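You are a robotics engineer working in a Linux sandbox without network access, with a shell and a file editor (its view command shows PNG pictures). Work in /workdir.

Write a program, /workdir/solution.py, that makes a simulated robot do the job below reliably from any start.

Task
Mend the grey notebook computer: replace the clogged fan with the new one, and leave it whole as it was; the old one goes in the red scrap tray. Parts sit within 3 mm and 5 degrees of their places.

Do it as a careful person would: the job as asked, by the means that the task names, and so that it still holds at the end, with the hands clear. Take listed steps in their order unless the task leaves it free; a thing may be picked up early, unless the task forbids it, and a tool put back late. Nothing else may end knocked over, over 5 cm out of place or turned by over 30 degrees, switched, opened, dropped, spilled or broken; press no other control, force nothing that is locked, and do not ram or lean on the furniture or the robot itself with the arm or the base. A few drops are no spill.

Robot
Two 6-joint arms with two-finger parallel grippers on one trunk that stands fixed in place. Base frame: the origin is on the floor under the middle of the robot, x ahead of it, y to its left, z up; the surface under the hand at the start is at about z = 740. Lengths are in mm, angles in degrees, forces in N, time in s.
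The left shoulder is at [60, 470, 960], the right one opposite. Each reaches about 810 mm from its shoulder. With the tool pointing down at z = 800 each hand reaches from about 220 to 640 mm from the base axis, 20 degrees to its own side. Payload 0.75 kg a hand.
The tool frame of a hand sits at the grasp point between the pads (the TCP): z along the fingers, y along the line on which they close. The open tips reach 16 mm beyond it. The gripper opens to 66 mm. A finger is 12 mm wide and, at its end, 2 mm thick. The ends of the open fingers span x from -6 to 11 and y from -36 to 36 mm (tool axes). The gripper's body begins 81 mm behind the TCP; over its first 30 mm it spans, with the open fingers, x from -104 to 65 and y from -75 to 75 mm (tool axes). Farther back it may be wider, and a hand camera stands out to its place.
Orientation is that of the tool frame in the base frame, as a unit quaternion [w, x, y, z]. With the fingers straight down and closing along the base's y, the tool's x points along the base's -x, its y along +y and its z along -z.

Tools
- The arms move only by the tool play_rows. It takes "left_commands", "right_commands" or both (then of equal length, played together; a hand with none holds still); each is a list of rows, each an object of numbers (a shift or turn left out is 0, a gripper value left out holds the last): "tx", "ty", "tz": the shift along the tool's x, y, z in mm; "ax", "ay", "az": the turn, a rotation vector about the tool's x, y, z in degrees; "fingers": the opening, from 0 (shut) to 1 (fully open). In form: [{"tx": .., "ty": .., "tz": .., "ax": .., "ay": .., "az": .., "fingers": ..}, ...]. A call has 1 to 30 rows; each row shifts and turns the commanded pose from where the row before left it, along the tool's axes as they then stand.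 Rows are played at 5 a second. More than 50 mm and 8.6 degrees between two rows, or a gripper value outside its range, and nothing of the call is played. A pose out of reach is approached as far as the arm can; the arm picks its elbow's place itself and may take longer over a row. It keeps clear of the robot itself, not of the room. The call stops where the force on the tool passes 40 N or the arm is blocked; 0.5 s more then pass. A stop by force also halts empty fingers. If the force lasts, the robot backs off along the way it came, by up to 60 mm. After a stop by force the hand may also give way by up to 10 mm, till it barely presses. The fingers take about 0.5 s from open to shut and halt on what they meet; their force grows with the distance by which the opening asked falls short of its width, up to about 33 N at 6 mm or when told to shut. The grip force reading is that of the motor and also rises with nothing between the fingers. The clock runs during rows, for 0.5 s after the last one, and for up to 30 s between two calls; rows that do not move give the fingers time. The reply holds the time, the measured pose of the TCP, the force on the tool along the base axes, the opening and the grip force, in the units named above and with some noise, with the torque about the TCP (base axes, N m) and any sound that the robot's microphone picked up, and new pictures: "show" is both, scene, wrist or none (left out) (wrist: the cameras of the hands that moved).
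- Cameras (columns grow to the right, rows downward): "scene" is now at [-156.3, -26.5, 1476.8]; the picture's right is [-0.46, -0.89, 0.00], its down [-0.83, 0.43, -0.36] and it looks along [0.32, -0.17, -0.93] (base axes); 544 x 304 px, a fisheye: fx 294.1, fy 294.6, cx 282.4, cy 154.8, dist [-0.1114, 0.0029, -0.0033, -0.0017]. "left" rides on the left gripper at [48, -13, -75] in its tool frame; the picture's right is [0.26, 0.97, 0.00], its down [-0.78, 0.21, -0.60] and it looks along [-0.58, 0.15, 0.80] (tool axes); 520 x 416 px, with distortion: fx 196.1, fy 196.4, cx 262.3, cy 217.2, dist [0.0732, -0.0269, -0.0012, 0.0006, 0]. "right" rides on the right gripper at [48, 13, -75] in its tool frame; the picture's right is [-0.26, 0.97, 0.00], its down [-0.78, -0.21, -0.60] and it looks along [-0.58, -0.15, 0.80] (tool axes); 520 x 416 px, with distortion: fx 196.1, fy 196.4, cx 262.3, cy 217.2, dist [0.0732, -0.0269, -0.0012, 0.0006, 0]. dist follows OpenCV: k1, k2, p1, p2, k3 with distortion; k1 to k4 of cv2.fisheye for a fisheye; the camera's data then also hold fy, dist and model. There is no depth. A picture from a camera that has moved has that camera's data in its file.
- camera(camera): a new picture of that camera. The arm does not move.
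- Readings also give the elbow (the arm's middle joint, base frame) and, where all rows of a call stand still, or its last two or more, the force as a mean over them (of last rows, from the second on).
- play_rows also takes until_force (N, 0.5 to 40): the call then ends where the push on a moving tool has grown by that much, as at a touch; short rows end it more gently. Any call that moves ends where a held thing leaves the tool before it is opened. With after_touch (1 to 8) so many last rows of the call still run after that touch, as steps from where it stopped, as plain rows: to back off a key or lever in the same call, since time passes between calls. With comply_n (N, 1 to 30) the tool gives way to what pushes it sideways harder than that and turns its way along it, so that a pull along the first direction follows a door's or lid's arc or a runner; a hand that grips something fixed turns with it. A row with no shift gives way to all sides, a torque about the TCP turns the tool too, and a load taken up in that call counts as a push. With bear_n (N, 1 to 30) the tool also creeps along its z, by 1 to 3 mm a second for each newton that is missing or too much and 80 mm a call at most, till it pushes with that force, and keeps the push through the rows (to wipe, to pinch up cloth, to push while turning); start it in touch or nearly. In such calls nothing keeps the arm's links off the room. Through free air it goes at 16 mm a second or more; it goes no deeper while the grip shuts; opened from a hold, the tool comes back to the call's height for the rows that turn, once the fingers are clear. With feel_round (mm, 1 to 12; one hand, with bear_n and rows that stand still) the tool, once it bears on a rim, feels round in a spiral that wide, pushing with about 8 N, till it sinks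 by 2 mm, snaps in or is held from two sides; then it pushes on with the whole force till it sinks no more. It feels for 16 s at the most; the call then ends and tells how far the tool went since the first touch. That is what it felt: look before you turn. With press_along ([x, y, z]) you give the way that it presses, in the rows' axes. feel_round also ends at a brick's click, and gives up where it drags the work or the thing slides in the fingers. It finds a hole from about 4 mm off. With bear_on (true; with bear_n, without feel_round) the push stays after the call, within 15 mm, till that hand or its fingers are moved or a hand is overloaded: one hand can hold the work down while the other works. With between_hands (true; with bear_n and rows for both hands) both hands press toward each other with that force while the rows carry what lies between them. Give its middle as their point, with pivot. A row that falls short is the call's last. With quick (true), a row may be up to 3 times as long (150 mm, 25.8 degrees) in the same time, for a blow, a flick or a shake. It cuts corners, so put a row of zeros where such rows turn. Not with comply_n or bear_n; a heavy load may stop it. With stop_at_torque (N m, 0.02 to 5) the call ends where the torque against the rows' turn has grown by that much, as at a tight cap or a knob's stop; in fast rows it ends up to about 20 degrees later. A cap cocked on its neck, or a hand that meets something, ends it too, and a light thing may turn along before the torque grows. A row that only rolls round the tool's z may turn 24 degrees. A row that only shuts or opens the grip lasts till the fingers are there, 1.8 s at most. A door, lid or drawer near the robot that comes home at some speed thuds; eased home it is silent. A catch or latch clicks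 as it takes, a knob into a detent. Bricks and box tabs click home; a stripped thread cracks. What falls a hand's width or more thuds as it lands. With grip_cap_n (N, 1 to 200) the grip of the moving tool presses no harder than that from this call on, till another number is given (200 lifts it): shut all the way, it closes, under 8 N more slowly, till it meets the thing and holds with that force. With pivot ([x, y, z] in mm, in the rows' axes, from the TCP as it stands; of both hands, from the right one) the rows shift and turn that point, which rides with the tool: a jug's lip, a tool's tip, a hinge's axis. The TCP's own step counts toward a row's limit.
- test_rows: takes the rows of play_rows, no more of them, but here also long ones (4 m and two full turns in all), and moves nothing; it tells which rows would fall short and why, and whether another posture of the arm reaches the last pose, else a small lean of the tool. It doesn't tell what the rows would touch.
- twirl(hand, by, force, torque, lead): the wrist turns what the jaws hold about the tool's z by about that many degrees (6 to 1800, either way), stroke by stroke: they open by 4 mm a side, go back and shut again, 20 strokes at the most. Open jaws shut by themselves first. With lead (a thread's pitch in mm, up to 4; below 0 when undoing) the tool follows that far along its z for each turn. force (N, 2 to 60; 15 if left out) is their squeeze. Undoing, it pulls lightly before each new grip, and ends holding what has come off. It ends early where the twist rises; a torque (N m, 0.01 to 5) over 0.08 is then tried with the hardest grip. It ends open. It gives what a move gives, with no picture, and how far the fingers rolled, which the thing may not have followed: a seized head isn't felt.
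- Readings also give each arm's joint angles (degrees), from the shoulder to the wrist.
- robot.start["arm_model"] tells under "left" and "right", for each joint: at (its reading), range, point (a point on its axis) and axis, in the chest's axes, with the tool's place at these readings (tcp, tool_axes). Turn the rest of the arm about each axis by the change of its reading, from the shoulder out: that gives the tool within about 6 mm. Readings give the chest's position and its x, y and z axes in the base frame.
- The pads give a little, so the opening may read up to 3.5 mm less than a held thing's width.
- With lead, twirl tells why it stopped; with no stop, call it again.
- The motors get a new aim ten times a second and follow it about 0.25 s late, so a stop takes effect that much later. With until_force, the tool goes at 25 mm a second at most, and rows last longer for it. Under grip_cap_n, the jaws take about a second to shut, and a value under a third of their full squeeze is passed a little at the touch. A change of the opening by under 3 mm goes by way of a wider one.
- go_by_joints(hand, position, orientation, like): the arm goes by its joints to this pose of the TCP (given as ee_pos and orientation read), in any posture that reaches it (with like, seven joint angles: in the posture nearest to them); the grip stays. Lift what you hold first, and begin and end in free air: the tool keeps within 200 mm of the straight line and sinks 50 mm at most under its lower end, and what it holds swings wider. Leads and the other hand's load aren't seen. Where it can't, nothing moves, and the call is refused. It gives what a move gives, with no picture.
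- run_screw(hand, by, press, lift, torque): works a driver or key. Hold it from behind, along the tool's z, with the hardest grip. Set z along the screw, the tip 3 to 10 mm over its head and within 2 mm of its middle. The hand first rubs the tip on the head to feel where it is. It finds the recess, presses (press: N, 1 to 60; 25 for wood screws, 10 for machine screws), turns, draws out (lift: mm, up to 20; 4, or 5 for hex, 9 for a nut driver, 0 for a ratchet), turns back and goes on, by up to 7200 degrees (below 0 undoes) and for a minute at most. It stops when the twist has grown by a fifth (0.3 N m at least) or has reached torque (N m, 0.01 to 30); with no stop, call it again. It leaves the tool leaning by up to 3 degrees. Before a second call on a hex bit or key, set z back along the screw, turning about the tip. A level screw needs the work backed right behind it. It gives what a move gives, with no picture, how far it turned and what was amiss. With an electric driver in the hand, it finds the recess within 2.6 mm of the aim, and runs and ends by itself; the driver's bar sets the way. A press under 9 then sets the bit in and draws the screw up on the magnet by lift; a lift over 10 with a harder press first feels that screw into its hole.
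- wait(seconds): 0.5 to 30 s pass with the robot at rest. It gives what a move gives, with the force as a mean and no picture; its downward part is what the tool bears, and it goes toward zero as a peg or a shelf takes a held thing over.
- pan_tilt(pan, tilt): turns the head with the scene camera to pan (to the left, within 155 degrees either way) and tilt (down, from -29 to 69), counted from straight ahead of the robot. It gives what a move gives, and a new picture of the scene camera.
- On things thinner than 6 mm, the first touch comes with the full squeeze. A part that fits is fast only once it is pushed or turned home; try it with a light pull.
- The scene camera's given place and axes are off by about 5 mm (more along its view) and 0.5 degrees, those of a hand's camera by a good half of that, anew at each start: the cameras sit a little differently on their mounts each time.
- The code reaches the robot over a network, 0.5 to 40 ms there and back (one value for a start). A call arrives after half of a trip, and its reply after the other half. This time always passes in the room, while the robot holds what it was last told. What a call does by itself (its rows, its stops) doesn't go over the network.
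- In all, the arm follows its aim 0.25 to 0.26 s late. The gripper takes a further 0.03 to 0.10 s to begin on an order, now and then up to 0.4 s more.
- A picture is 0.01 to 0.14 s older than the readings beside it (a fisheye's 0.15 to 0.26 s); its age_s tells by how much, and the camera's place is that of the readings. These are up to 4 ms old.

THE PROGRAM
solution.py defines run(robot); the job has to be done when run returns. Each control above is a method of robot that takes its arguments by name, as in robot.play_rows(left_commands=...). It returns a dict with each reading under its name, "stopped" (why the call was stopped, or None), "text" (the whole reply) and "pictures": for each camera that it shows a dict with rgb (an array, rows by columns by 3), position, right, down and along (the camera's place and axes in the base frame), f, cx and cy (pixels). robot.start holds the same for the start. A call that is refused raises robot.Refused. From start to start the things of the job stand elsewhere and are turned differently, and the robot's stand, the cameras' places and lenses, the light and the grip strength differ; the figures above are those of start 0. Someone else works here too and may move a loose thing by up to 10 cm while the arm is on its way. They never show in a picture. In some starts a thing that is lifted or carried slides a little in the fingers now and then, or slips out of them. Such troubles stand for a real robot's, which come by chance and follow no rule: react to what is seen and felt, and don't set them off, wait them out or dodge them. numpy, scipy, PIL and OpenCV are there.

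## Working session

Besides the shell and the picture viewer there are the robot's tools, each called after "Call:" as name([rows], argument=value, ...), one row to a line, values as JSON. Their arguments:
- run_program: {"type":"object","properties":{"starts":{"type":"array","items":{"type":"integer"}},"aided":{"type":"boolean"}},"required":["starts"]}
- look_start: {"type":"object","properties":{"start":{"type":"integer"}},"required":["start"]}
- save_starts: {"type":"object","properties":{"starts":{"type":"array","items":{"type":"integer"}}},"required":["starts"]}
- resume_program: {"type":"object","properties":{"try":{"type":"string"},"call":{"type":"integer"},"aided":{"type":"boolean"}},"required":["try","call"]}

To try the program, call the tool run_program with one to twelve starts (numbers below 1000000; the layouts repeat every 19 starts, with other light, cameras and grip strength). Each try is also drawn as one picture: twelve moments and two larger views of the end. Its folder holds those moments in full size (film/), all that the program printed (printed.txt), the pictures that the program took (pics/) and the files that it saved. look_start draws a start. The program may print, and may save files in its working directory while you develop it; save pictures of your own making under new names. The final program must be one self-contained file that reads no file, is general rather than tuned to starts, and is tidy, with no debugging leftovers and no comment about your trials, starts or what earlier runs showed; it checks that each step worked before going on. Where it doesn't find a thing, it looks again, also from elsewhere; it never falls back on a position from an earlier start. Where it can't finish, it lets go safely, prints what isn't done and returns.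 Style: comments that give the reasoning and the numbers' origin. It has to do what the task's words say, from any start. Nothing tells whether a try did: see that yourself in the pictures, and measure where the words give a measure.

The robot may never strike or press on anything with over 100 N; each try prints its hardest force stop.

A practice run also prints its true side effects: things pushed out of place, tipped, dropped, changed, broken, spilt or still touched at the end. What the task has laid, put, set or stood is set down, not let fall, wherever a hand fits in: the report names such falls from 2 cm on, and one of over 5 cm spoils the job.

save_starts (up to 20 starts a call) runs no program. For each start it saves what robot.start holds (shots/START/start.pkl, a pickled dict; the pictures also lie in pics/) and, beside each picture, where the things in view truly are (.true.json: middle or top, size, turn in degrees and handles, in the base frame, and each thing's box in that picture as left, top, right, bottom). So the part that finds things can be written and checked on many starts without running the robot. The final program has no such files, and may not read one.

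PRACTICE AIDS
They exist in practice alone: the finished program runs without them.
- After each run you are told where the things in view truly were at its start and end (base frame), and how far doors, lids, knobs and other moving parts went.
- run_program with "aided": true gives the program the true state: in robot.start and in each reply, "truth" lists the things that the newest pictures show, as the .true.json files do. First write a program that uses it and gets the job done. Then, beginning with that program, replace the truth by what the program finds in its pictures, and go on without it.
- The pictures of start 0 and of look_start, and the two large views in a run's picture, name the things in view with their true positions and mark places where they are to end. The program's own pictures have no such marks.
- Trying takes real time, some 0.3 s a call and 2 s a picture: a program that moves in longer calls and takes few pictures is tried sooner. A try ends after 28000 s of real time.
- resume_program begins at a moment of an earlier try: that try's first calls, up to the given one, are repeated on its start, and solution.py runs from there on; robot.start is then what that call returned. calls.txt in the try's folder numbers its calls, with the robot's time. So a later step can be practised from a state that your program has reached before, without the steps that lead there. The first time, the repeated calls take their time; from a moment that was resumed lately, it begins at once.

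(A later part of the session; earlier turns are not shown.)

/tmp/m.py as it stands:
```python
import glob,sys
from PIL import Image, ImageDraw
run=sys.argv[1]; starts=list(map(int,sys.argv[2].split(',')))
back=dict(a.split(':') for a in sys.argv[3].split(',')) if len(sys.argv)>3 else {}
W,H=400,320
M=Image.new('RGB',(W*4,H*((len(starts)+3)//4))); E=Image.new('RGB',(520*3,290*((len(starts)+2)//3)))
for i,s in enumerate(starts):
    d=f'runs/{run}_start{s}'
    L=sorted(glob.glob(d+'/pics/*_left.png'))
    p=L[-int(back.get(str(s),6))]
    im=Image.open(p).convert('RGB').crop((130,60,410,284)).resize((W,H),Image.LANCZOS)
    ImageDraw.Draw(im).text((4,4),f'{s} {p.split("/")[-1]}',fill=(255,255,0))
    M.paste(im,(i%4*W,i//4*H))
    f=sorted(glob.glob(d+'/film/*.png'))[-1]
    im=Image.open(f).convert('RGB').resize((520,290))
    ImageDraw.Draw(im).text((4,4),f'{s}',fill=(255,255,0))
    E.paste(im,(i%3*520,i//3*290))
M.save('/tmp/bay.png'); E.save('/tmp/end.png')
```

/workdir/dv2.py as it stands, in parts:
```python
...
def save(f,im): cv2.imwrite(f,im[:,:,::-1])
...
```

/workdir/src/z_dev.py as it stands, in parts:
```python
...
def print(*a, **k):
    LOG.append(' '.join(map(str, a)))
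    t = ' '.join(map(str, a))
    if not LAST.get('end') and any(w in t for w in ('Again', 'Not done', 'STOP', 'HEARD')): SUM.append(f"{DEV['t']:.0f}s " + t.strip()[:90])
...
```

View /tmp/bay.png

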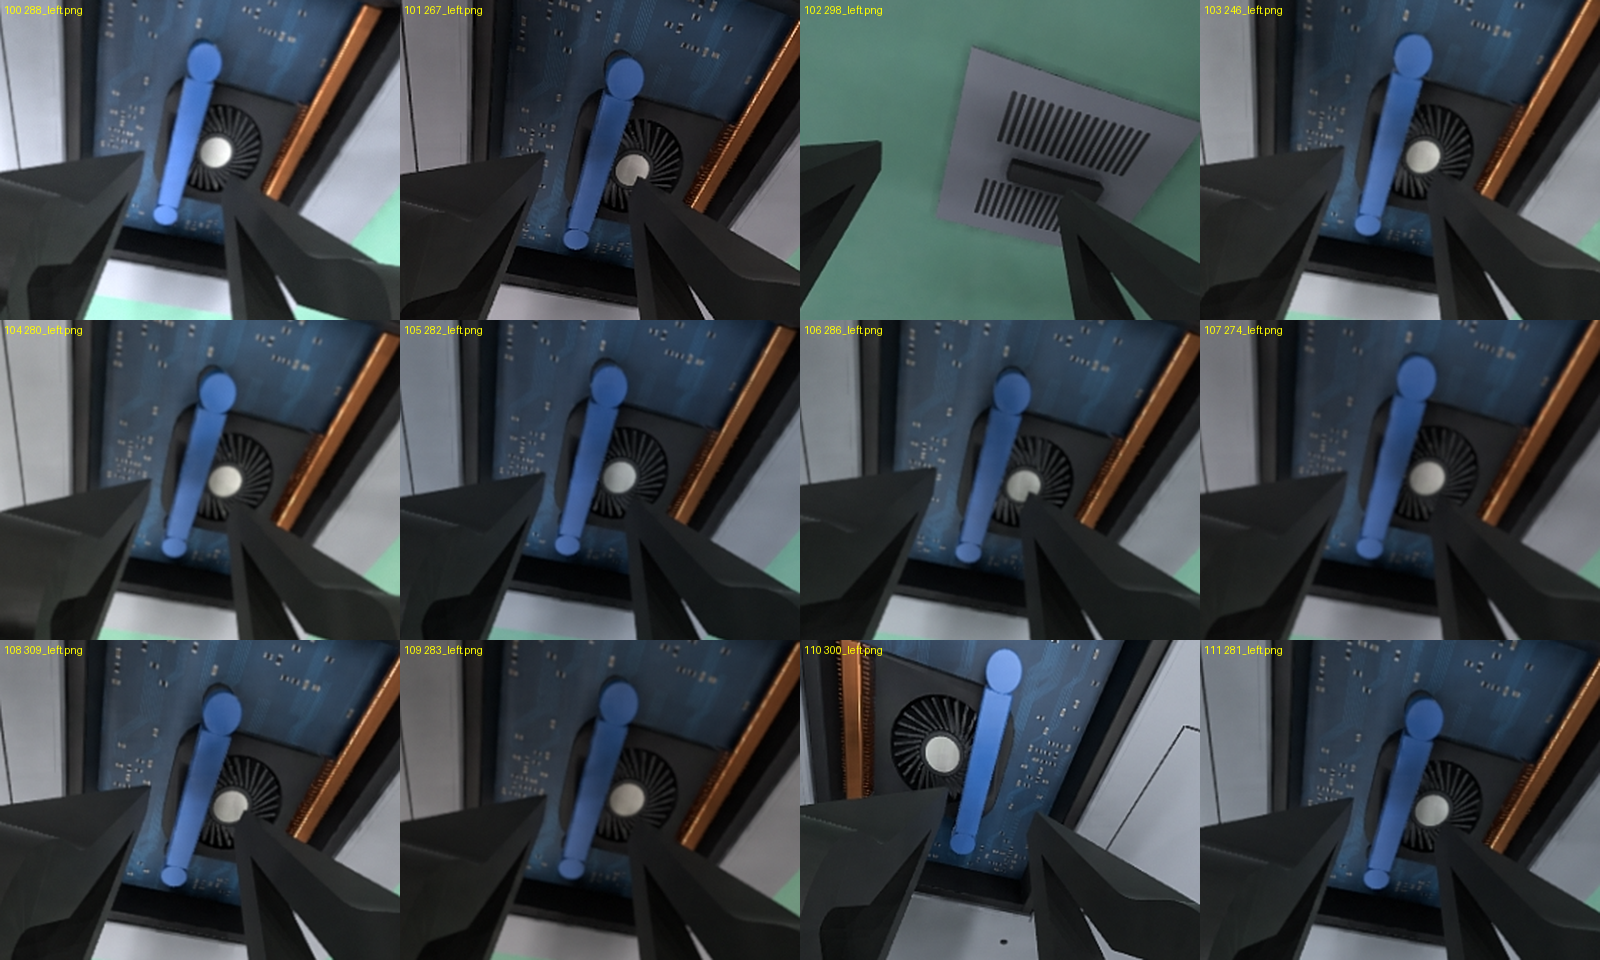

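View /tmp/end.png

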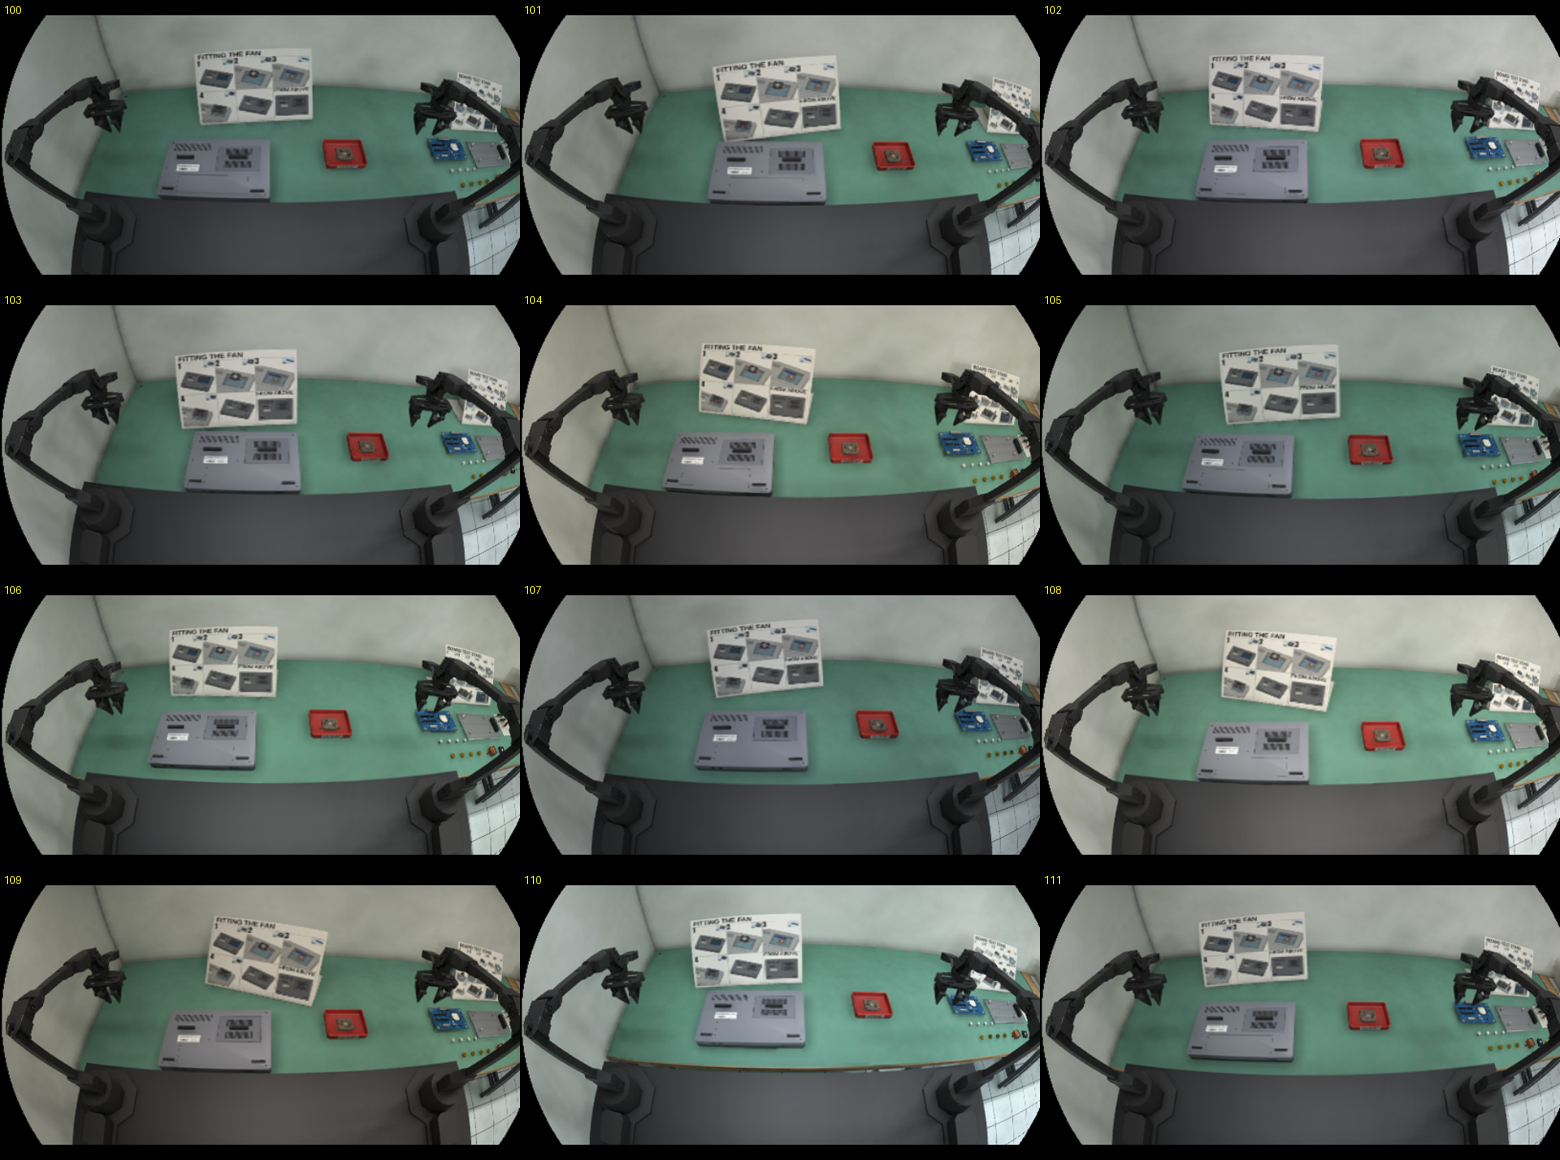

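```bash
cd /workdir; cat > /tmp/m2.py <<'E'
import glob,sys
from PIL import Image, ImageDraw
def sheet(s,sl,out,cam='*'):
    L=sorted(glob.glob(f'runs/032_start{s}/pics/*_{cam}.png'))[sl]
    W,H=325,260
    M=Image.new('RGB',(W*5,H*((len(L)+4)//5)))
    for i,p in enumerate(L):
        im=Image.open(p).convert('RGB').resize((W,H),Image.LANCZOS)
        ImageDraw.Draw(im).text((4,4),f'{s} {p.split("/")[-1]}',fill=(255,255,0))
        M.paste(im,(i%5*W,i//5*H))
    M.save(out)
sheet(102,slice(-15,None),'/tmp/a102.png')
sheet(101,slice(-22,-7),'/tmp/a101.png')
sheet(108,slice(-32,-17),'/tmp/a108.png')
E
python /tmp/m2.py
```

```text
(no output)
```

View /tmp/a102.png

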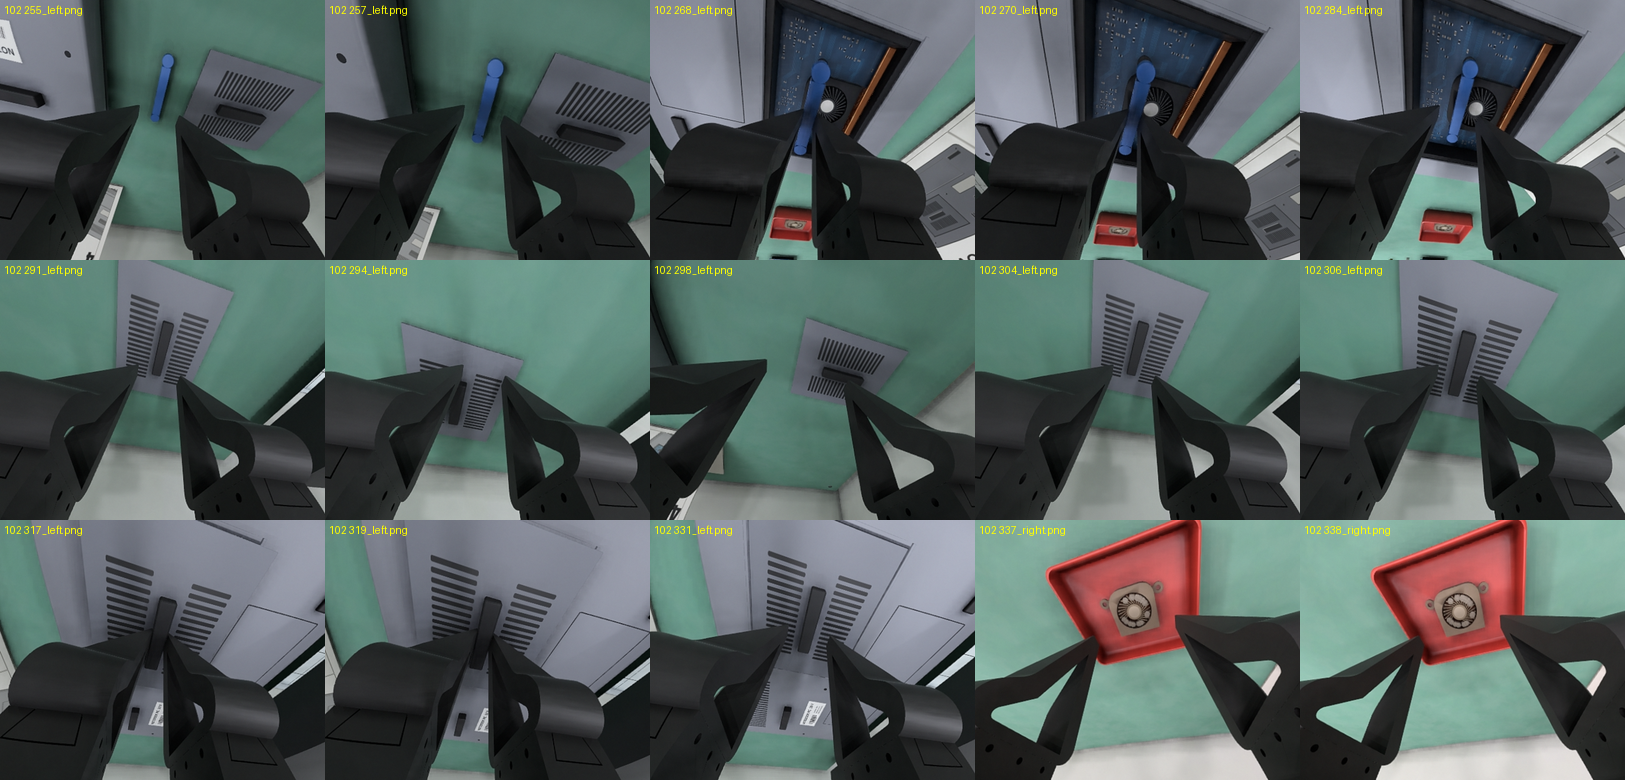

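View /tmp/a101.png

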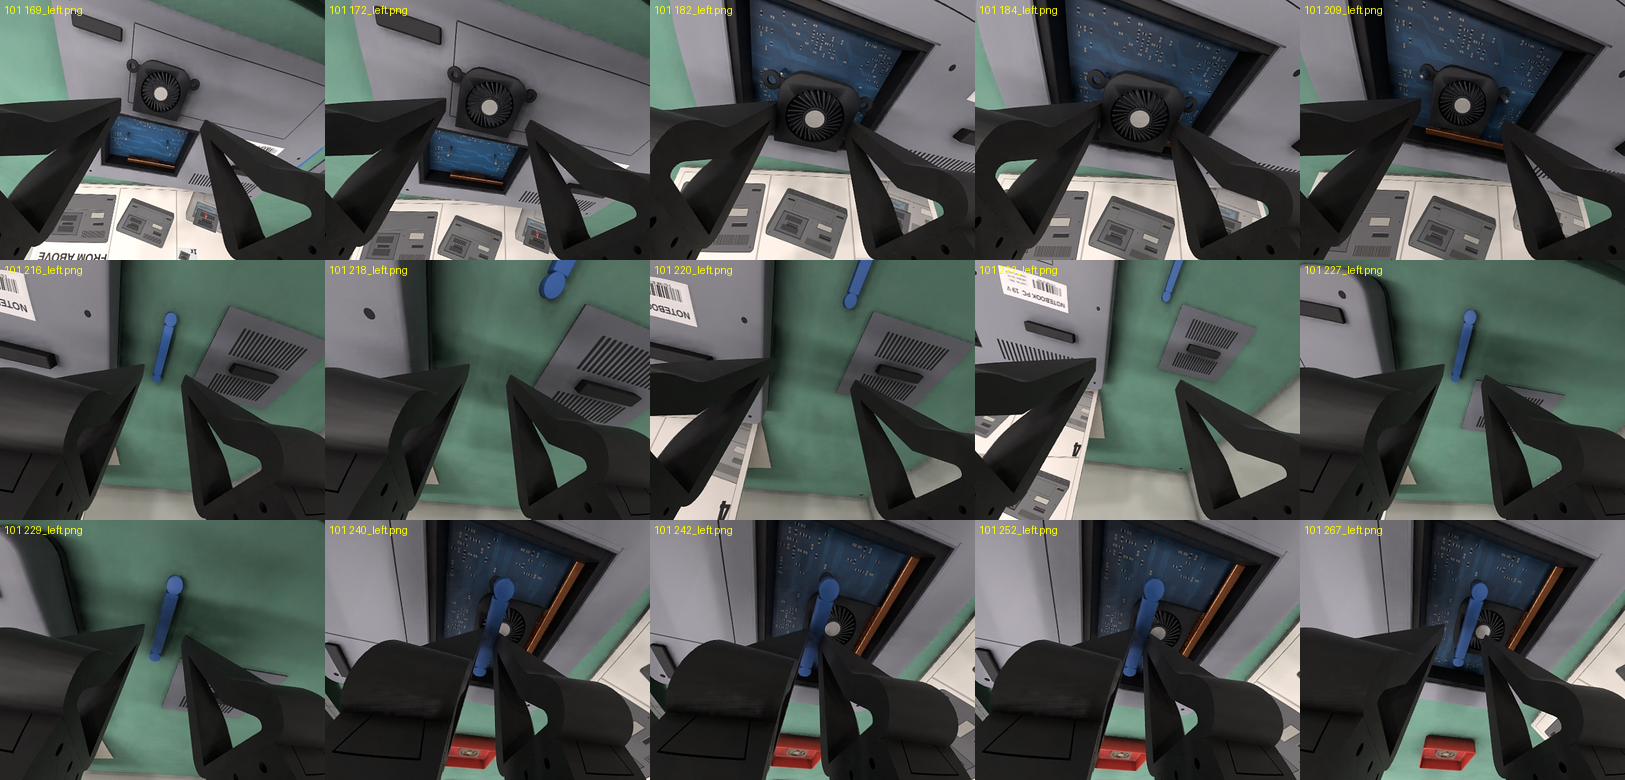

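View /tmp/a108.png

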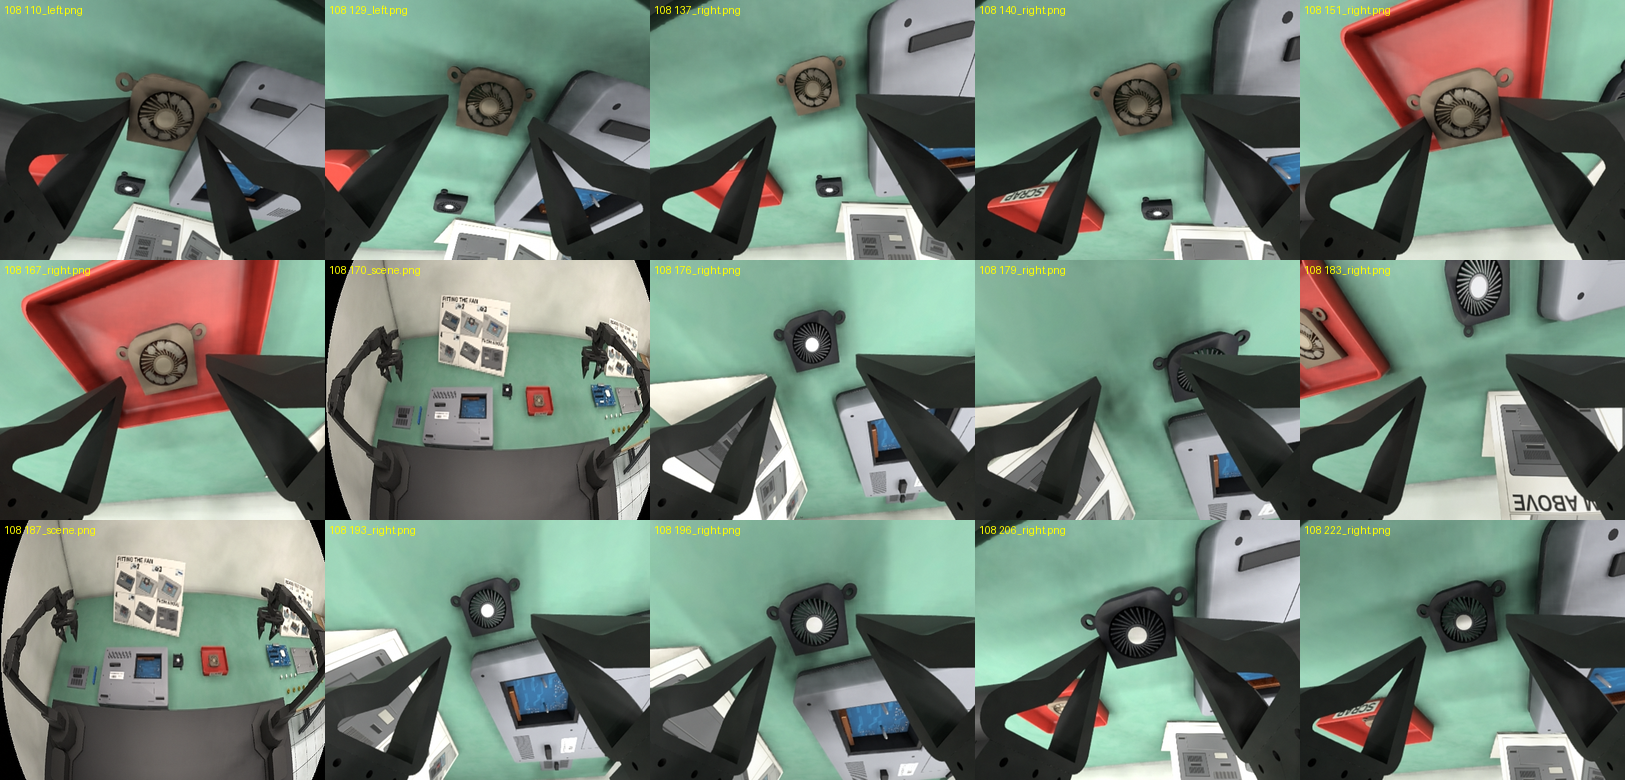

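Call:
run_program(starts=[112,113,114,115,116,117,118,119,120,121,122,123], aided=false)

```text
start 112: the program ran to its end; ended at 466 s after 306 calls; force stops 0; side effects: none; picture: runs/033_start112/film.png
truly, at the start (base frame, mm): new fan middle [472.0, -82.0, 745.0], turned 147.0 degrees; service hatch middle [425.0, 100.0, 782.0], turned -90.0 degrees; red scrap tray top [460.0, -250.0, 744.0], turned -90.0 degrees; grey notebook computer middle [390.0, 175.0, 764.0], turned -90.0 degrees; red scrap tray middle [460.0, -250.0, 754.0], turned -90.0 degrees; leaflet middle [722.0, 177.0, 873.0], turned -103.0 degrees
truly, at the end (base frame, mm): service hatch middle [425.0, 100.0, 782.0], turned -90.0 degrees; clogged fan middle [460.0, -249.0, 749.0], turned -90.0 degrees; red scrap tray top [460.0, -250.0, 744.0], turned -90.0 degrees; red scrap tray middle [460.0, -250.0, 754.0], turned -90.0 degrees; blue test mainboard middle [480.0, -730.0, 765.0], turned -90.0 degrees; grey notebook computer middle [390.0, 175.0, 764.0], turned -90.0 degrees
Done.

start 113: the program ran to its end; ended at 461 s after 295 calls; force stops 0; side effects: none; picture: runs/033_start113/film.png
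truly, at the start (base frame, mm): new fan middle [517.0, -105.0, 745.0], turned -93.0 degrees; service hatch middle [475.0, 100.0, 782.0], turned -90.0 degrees; red scrap tray top [510.0, -250.0, 744.0], turned -90.0 degrees; grey notebook computer middle [440.0, 175.0, 764.0], turned -90.0 degrees; red scrap tray middle [510.0, -250.0, 754.0], turned -90.0 degrees
truly, at the end (base frame, mm): service hatch middle [475.0, 100.0, 782.0], turned -90.0 degrees; clogged fan middle [512.0, -250.0, 749.0], turned -90.0 degrees; red scrap tray top [510.0, -250.0, 744.0], turned -90.0 degrees; red scrap tray middle [510.0, -250.0, 754.0], turned -90.0 degrees; grey notebook computer middle [440.0, 175.0, 764.0], turned -90.0 degrees; blue test mainboard middle [530.0, -730.0, 765.0], turned -90.0 degrees
Done.

start 114: the program ran to its end; ended at 502 s after 319 calls; force stops 0; side effects: none; picture: runs/033_start114/film.png
truly, at the start (base frame, mm): new fan middle [321.0, -67.0, 745.0], turned 34.0 degrees; service hatch middle [375.0, 100.0, 782.0], turned -90.0 degrees; red scrap tray top [410.0, -250.0, 744.0], turned -90.0 degrees; grey notebook computer middle [340.0, 175.0, 764.0], turned -90.0 degrees; red scrap tray middle [410.0, -250.0, 754.0], turned -90.0 degrees; leaflet middle [657.0, 106.0, 873.0], turned -75.0 degrees
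truly, at the end (base frame, mm): service hatch middle [375.0, 100.0, 782.0], turned -90.0 degrees; clogged fan middle [411.0, -248.0, 749.0], turned -90.0 degrees; red scrap tray top [410.0, -250.0, 744.0], turned -90.0 degrees; red scrap tray middle [410.0, -250.0, 754.0], turned -90.0 degrees; blue test mainboard middle [430.0, -730.0, 765.0], turned -90.0 degrees; grey notebook computer middle [340.0, 175.0, 764.0], turned -90.0 degrees
Again: the clogged fan slipped from the fingers
Done.

start 115: the program ran to its end; ended at 490 s after 316 calls; force stops 0; side effects: none; picture: runs/033_start115/film.png
truly, at the start (base frame, mm): new fan middle [305.0, -166.0, 745.0], turned 157.0 degrees; service hatch middle [375.0, 50.0, 782.0], turned -90.0 degrees; red scrap tray top [410.0, -300.0, 744.0], turned -90.0 degrees; grey notebook computer middle [340.0, 125.0, 764.0], turned -90.0 degrees; red scrap tray middle [410.0, -300.0, 754.0], turned -90.0 degrees; leaflet middle [647.0, -54.0, 873.0], turned -75.0 degrees
truly, at the end (base frame, mm): service hatch middle [375.0, 50.0, 782.0], turned -90.0 degrees; clogged fan middle [410.0, -301.0, 749.0], turned -90.0 degrees; red scrap tray top [410.0, -300.0, 744.0], turned -90.0 degrees; red scrap tray middle [410.0, -300.0, 754.0], turned -90.0 degrees; blue test mainboard middle [430.0, -780.0, 765.0], turned -90.0 degrees; grey notebook computer middle [340.0, 125.0, 764.0], turned -90.0 degrees
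Again: the new fan slipped from the fingers
Done.

start 116: the program ran to its end; ended at 382 s after 256 calls; force stops 0; side effects: none; picture: runs/033_start116/film.png
truly, at the start (base frame, mm): new fan middle [322.0, 44.0, 745.0], turned -168.0 degrees; service hatch middle [375.0, 200.0, 782.0], turned -90.0 degrees; red scrap tray top [410.0, -150.0, 744.0], turned -90.0 degrees; red scrap tray middle [410.0, -150.0, 754.0], turned -90.0 degrees; grey notebook computer middle [340.0, 275.0, 764.0], turned -90.0 degrees; leaflet middle [653.0, 164.0, 873.0], turned -79.0 degrees
truly, at the end (base frame, mm): service hatch middle [375.0, 200.0, 782.0], turned -90.0 degrees; clogged fan middle [411.0, -150.0, 749.0], turned -90.0 degrees; red scrap tray top [410.0, -150.0, 744.0], turned -90.0 degrees; blue test mainboard middle [430.0, -630.0, 765.0], turned -90.0 degrees; grey notebook computer middle [340.0, 275.0, 764.0], turned -90.0 degrees; red scrap tray middle [410.0, -150.0, 754.0], turned -90.0 degrees; leaflet middle [653.0, 164.0, 873.0], turned -79.0 degrees
Done.

start 117: the program ran to its end; ended at 426 s after 287 calls; force stops 0; side effects: none; picture: runs/033_start117/film.png
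truly, at the start (base frame, mm): new fan middle [274.0, -18.0, 745.0], turned 155.0 degrees; service hatch middle [375.0, 150.0, 782.0], turned -90.0 degrees; red scrap tray top [410.0, -200.0, 744.0], turned -90.0 degrees; grey notebook computer middle [340.0, 225.0, 764.0], turned -90.0 degrees; red scrap tray middle [410.0, -200.0, 754.0], turned -90.0 degrees; leaflet middle [686.0, 244.0, 873.0], turned -98.0 degrees
truly, at the end (base frame, mm): service hatch middle [375.0, 150.0, 782.0], turned -90.0 degrees; clogged fan middle [412.0, -201.0, 749.0], turned -90.0 degrees; red scrap tray top [410.0, -200.0, 744.0], turned -90.0 degrees; blue test mainboard middle [430.0, -680.0, 765.0], turned -90.0 degrees; grey notebook computer middle [340.0, 225.0, 764.0], turned -90.0 degrees; red scrap tray middle [410.0, -200.0, 754.0], turned -90.0 degrees; leaflet middle [686.0, 244.0, 873.0], turned -98.0 degrees
Again: the clogged fan slipped from the fingers
Done.

start 118: the program ran to its end; ended at 455 s after 306 calls; force stops 0; side effects: none; picture: runs/033_start118/film.png
truly, at the start (base frame, mm): new fan middle [370.0, -79.0, 745.0], turned 122.0 degrees; service hatch middle [375.0, 100.0, 782.0], turned -90.0 degrees; red scrap tray top [410.0, -250.0, 744.0], turned -90.0 degrees; grey notebook computer middle [340.0, 175.0, 764.0], turned -90.0 degrees; red scrap tray middle [410.0, -250.0, 754.0], turned -90.0 degrees
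truly, at the end (base frame, mm): service hatch middle [375.0, 100.0, 782.0], turned -90.0 degrees; clogged fan middle [411.0, -249.0, 749.0], turned -89.0 degrees; red scrap tray top [410.0, -250.0, 744.0], turned -90.0 degrees; red scrap tray middle [410.0, -250.0, 754.0], turned -90.0 degrees; blue test mainboard middle [430.0, -730.0, 765.0], turned -90.0 degrees; grey notebook computer middle [340.0, 175.0, 764.0], turned -90.0 degrees; leaflet middle [682.0, 209.0, 873.0], turned -95.0 degrees
Again: the clogged fan slipped from the fingers
Again: the new fan slipped from the fingers
Done.

start 119: the program ran to its end; ended at 465 s after 306 calls; force stops 0; side effects: none; picture: runs/033_start119/film.png
truly, at the start (base frame, mm): new fan middle [238.0, -133.0, 745.0], turned -148.0 degrees; service hatch middle [375.0, 100.0, 782.0], turned -90.0 degrees; red scrap tray top [410.0, -250.0, 744.0], turned -90.0 degrees; grey notebook computer middle [340.0, 175.0, 764.0], turned -90.0 degrees; red scrap tray middle [410.0, -250.0, 754.0], turned -90.0 degrees; leaflet middle [677.0, 58.0, 873.0], turned -86.0 degrees
truly, at the end (base frame, mm): service hatch middle [375.0, 100.0, 782.0], turned -90.0 degrees; clogged fan middle [411.0, -250.0, 749.0], turned -90.0 degrees; red scrap tray top [410.0, -250.0, 744.0], turned -90.0 degrees; red scrap tray middle [410.0, -250.0, 754.0], turned -90.0 degrees; blue test mainboard middle [430.0, -730.0, 765.0], turned -90.0 degrees; grey notebook computer middle [340.0, 175.0, 764.0], turned -90.0 degrees
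Again: the service hatch slipped from the fingers
Done.

start 120: the program ran to its end; ended at 393 s after 253 calls; force stops 0; side effects: none; picture: runs/033_start120/film.png
truly, at the start (base frame, mm): new fan middle [257.0, -189.0, 745.0], turned 36.0 degrees; service hatch middle [375.0, 0.0, 782.0], turned -90.0 degrees; red scrap tray top [410.0, -350.0, 744.0], turned -90.0 degrees; grey notebook computer middle [340.0, 75.0, 764.0], turned -90.0 degrees; leaflet middle [613.0, 46.0, 873.0], turned -80.0 degrees; red scrap tray middle [410.0, -350.0, 754.0], turned -90.0 degrees
truly, at the end (base frame, mm): service hatch middle [375.0, 0.0, 782.0], turned -90.0 degrees; clogged fan middle [411.0, -349.0, 749.0], turned -90.0 degrees; red scrap tray top [410.0, -350.0, 744.0], turned -90.0 degrees; red scrap tray middle [410.0, -350.0, 754.0], turned -90.0 degrees; blue test mainboard middle [430.0, -830.0, 765.0], turned -90.0 degrees; grey notebook computer middle [340.0, 75.0, 764.0], turned -90.0 degrees
Done.

start 121: the program ran to its end; ended at 442 s after 292 calls; force stops 0; side effects: none; picture: runs/033_start121/film.png
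truly, at the start (base frame, mm): new fan middle [375.0, -108.0, 745.0], turned 153.0 degrees; service hatch middle [375.0, 100.0, 782.0], turned -90.0 degrees; red scrap tray top [410.0, -250.0, 744.0], turned -90.0 degrees; grey notebook computer middle [340.0, 175.0, 764.0], turned -90.0 degrees; red scrap tray middle [410.0, -250.0, 754.0], turned -90.0 degrees; leaflet middle [648.0, 157.0, 873.0], turned -98.0 degrees
truly, at the end (base frame, mm): service hatch middle [375.0, 100.0, 782.0], turned -90.0 degrees; clogged fan middle [411.0, -249.0, 749.0], turned -90.0 degrees; red scrap tray top [410.0, -250.0, 744.0], turned -90.0 degrees; red scrap tray middle [410.0, -250.0, 754.0], turned -90.0 degrees; blue test mainboard middle [430.0, -730.0, 765.0], turned -90.0 degrees; grey notebook computer middle [340.0, 175.0, 764.0], turned -90.0 degrees; leaflet middle [648.0, 157.0, 873.0], turned -98.0 degrees
Done.

start 122: the program ran to its end; ended at 399 s after 261 calls; force stops 0; side effects: none; picture: runs/033_start122/film.png
truly, at the start (base frame, mm): new fan middle [457.0, -210.0, 745.0], turned -45.0 degrees; service hatch middle [375.0, 0.0, 782.0], turned -90.0 degrees; red scrap tray top [410.0, -350.0, 744.0], turned -90.0 degrees; grey notebook computer middle [340.0, 75.0, 764.0], turned -90.0 degrees; red scrap tray middle [410.0, -350.0, 754.0], turned -90.0 degrees; leaflet middle [611.0, 110.0, 873.0], turned -86.0 degrees
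truly, at the end (base frame, mm): service hatch middle [375.0, 0.0, 782.0], turned -90.0 degrees; clogged fan middle [412.0, -349.0, 749.0], turned -89.0 degrees; red scrap tray top [410.0, -350.0, 744.0], turned -90.0 degrees; red scrap tray middle [410.0, -350.0, 754.0], turned -90.0 degrees; blue test mainboard middle [430.0, -830.0, 765.0], turned -90.0 degrees; grey notebook computer middle [340.0, 75.0, 764.0], turned -90.0 degrees
Done.

start 123: the program ran to its end; ended at 447 s after 298 calls; force stops 0; side effects: none; picture: runs/033_start123/film.png
truly, at the start (base frame, mm): new fan middle [440.0, -62.0, 745.0], turned 12.0 degrees; service hatch middle [375.0, 150.0, 782.0], turned -90.0 degrees; red scrap tray top [410.0, -200.0, 744.0], turned -90.0 degrees; red scrap tray middle [410.0, -200.0, 754.0], turned -90.0 degrees; grey notebook computer middle [340.0, 225.0, 764.0], turned -90.0 degrees; leaflet middle [662.0, 131.0, 873.0], turned -100.0 degrees
truly, at the end (base frame, mm): service hatch middle [375.0, 150.0, 782.0], turned -90.0 degrees; clogged fan middle [413.0, -199.0, 749.0], turned -90.0 degrees; red scrap tray top [410.0, -200.0, 744.0], turned -90.0 degrees; blue test mainboard middle [430.0, -680.0, 765.0], turned -90.0 degrees; grey notebook computer middle [340.0, 225.0, 764.0], turned -90.0 degrees; red scrap tray middle [410.0, -200.0, 754.0], turned -90.0 degrees
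Again: the clogged fan is not where it was
Done.
```

```bash
cd /workdir; python /tmp/m.py 033 112,113,114,115,116,117,118,119,120,121,122,123; for s in 114 115 117 118 119 123; do echo $s $(ls runs/033_start$s/pics/*.png | xargs -n1 basename | sed 's/.png//; s/_left/L/; s/_right/R/; s/_scene/S/'); done
```

```text
114 000L 000R 000S 003S 005S 008R 011R 015L 018L 023L 025L 038L 053L 060L 062L 074L 089L 093S 100L 102L 113L 130L 137R 139R 152R 154R 160R 162R 173R 186R 190S 197R 199R 209R 224R 231L 234L 244L 247L 274L 280L 282L 293L 295L 310L 317L 319L 331L 333L 346L 352R 353R
115 000L 000R 000S 003S 005S 008R 011R 015L 018L 023L 025L 037L 052L 059L 061L 073L 088L 092S 099L 101L 112L 125L 132R 134R 143R 157R 160S 167R 169R 184R 188S 196R 198R 210R 225R 231L 234L 243L 245L 271L 277L 279L 292L 294L 305L 313L 315L 326L 328L 342L 348R 349R
117 000L 000R 000S 003S 005S 008R 011R 015L 018L 023L 025L 040L 056L 064L 066L 077L 090L 091S 099L 101L 115L 118S 124L 126L 137L 149L 157R 160R 171R 189R 197L 199L 209L 211L 236L 242L 245L 255L 257L 275L 283L 285L 297L 299L 311L 317R 318R
118 000L 000R 000S 003S 005S 008R 011R 015L 018L 023L 025L 038L 052L 059L 061L 072L 086L 090S 097L 099L 110L 125L 132R 134R 144R 154R 159R 161R 171R 185R 189S 197R 199R 220L 224L 226L 236L 238L 262L 268L 270L 282L 284L 298L 305L 307L 318L 320L 332L 338R 339R
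119 000L 000R 000S 003S 005S 008R 011R 015L 018L 023L 025L 042L 047L 049L 061L 078L 085L 087L 098L 111L 114S 121L 123L 133L 146L 153R 155R 164R 181R 184S 190R 192R 203R 217R 225L 227L 237L 239L 261L 267L 269L 281L 283L 298L 306L 308L 317L 319L 332L 338R 339R
123 000L 000R 000S 003S 005S 008R 011R 015L 018L 023L 025L 037L 051L 058L 060L 071L 086L 087S 095L 097L 109L 123L 132R 134R 137R 143R 145R 157R 175R 178S 185R 187R 197R 209R 217L 219L 230L 232L 255L 262L 264L 274L 277L 288L 296L 298L 310L 312L 322L 329R 330R
```

View /tmp/bay.png

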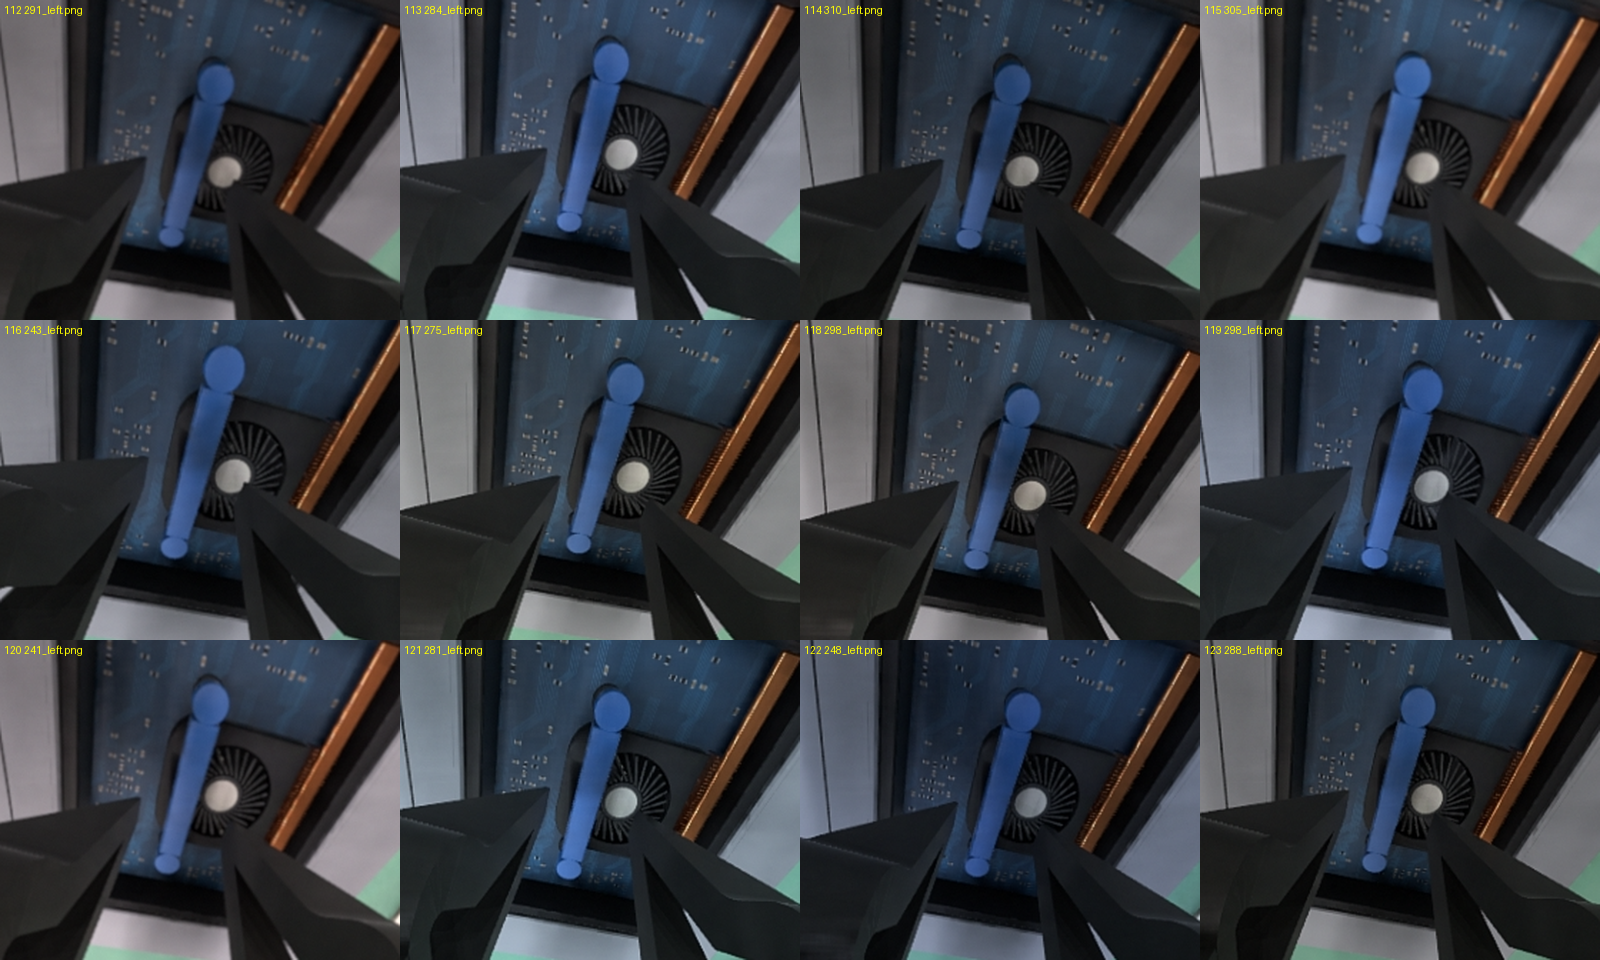

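View /tmp/end.png

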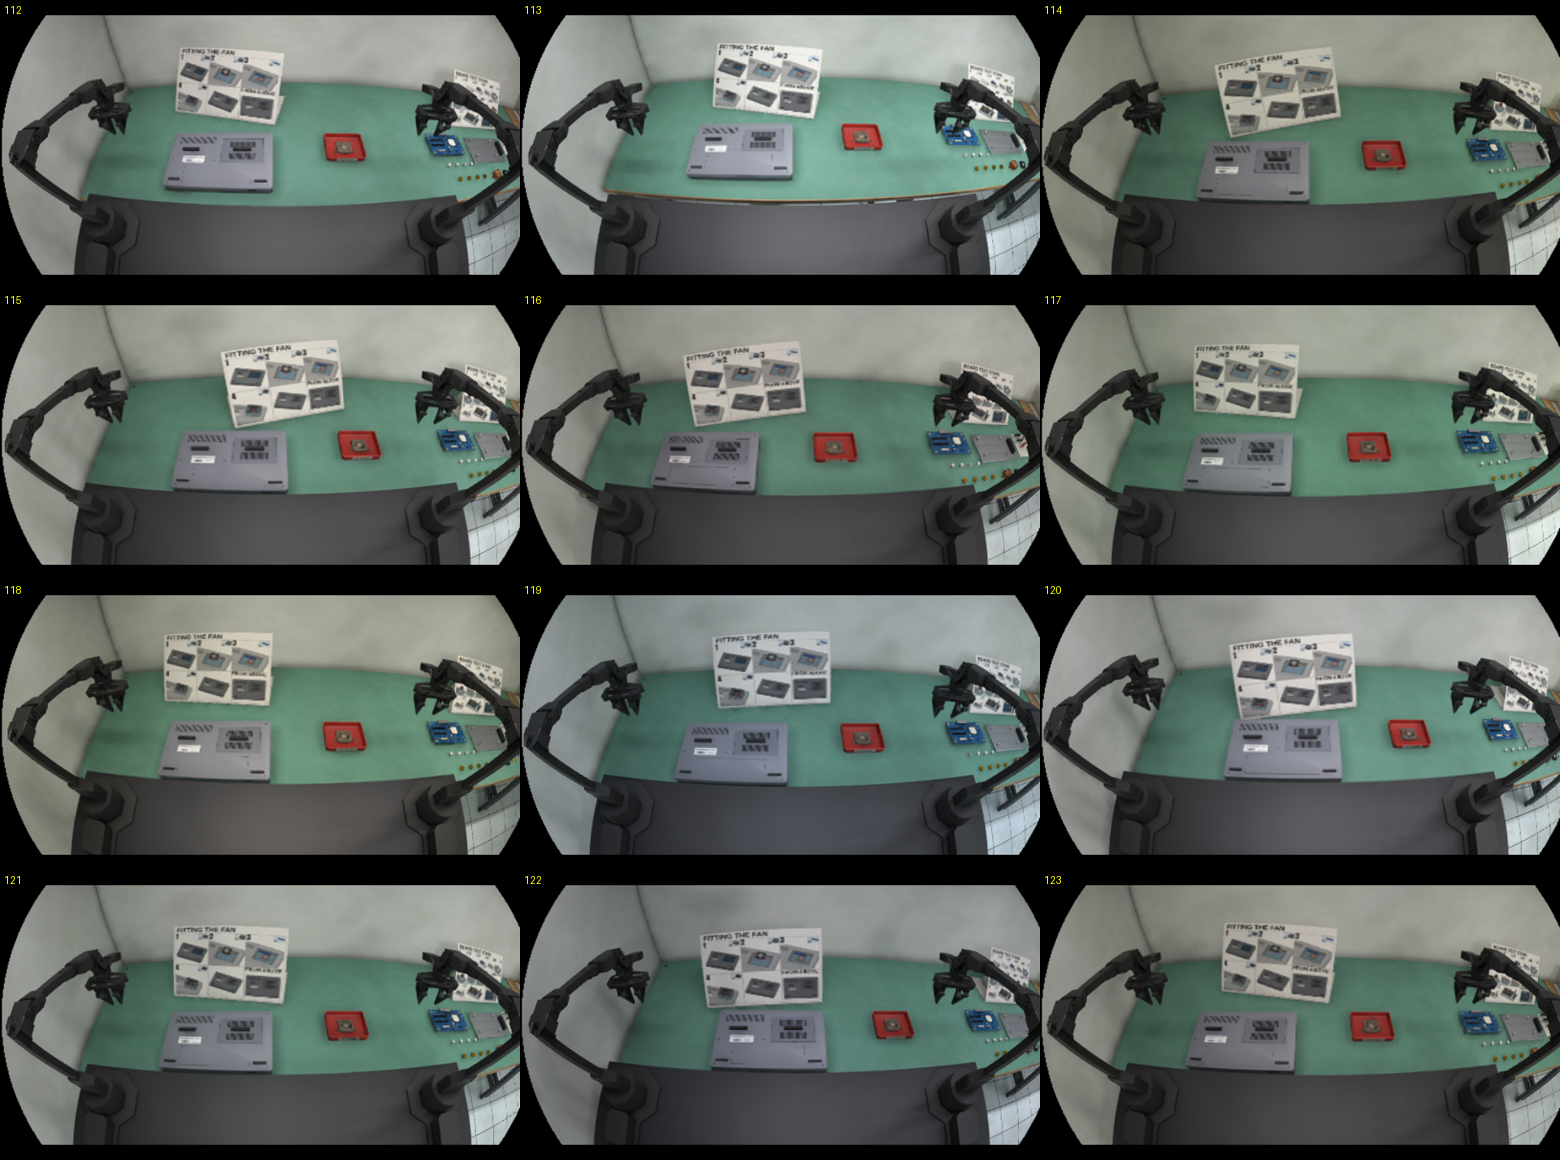

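```bash
cd /workdir; cat > /tmp/m3.py <<'E'
from PIL import Image, ImageDraw
rows=[(114,'139R 152R 154R 160R 162R'),(115,'169R 184R 188S 196R 198R'),(117,'101L 115L 118S 124L 126L'),(118,'134R 144R 154R 159R 161R'),(118,'197R 199R 220L 224L 226L'),(119,'023L 025L 042L 047L 049L'),(123,'123L 132R 134R 137R 143R')]
W,H=275,220
M=Image.new('RGB',(W*5,H*len(rows)))
for j,(s,ps) in enumerate(rows):
    for i,p in enumerate(ps.split()):
        f=f'runs/033_start{s}/pics/{p[:3]}_'+dict(L='left',R='right',S='scene')[p[3]]+'.png'
        im=Image.open(f).convert('RGB').resize((W,H),Image.LANCZOS)
        ImageDraw.Draw(im).text((4,4),f'{s} {p}',fill=(255,255,0)); M.paste(im,(i*W,j*H))
M.save('/tmp/slips.png')
E
python /tmp/m3.py; cmp solution.py runs/033_start123/solution.py && echo "same file as tried"; grep -nE "open\(|pickle|truth|imwrite|np\.load|np\.save" solution.py; grep -c "print(" solution.py
```

```text
same file as tried
3
```

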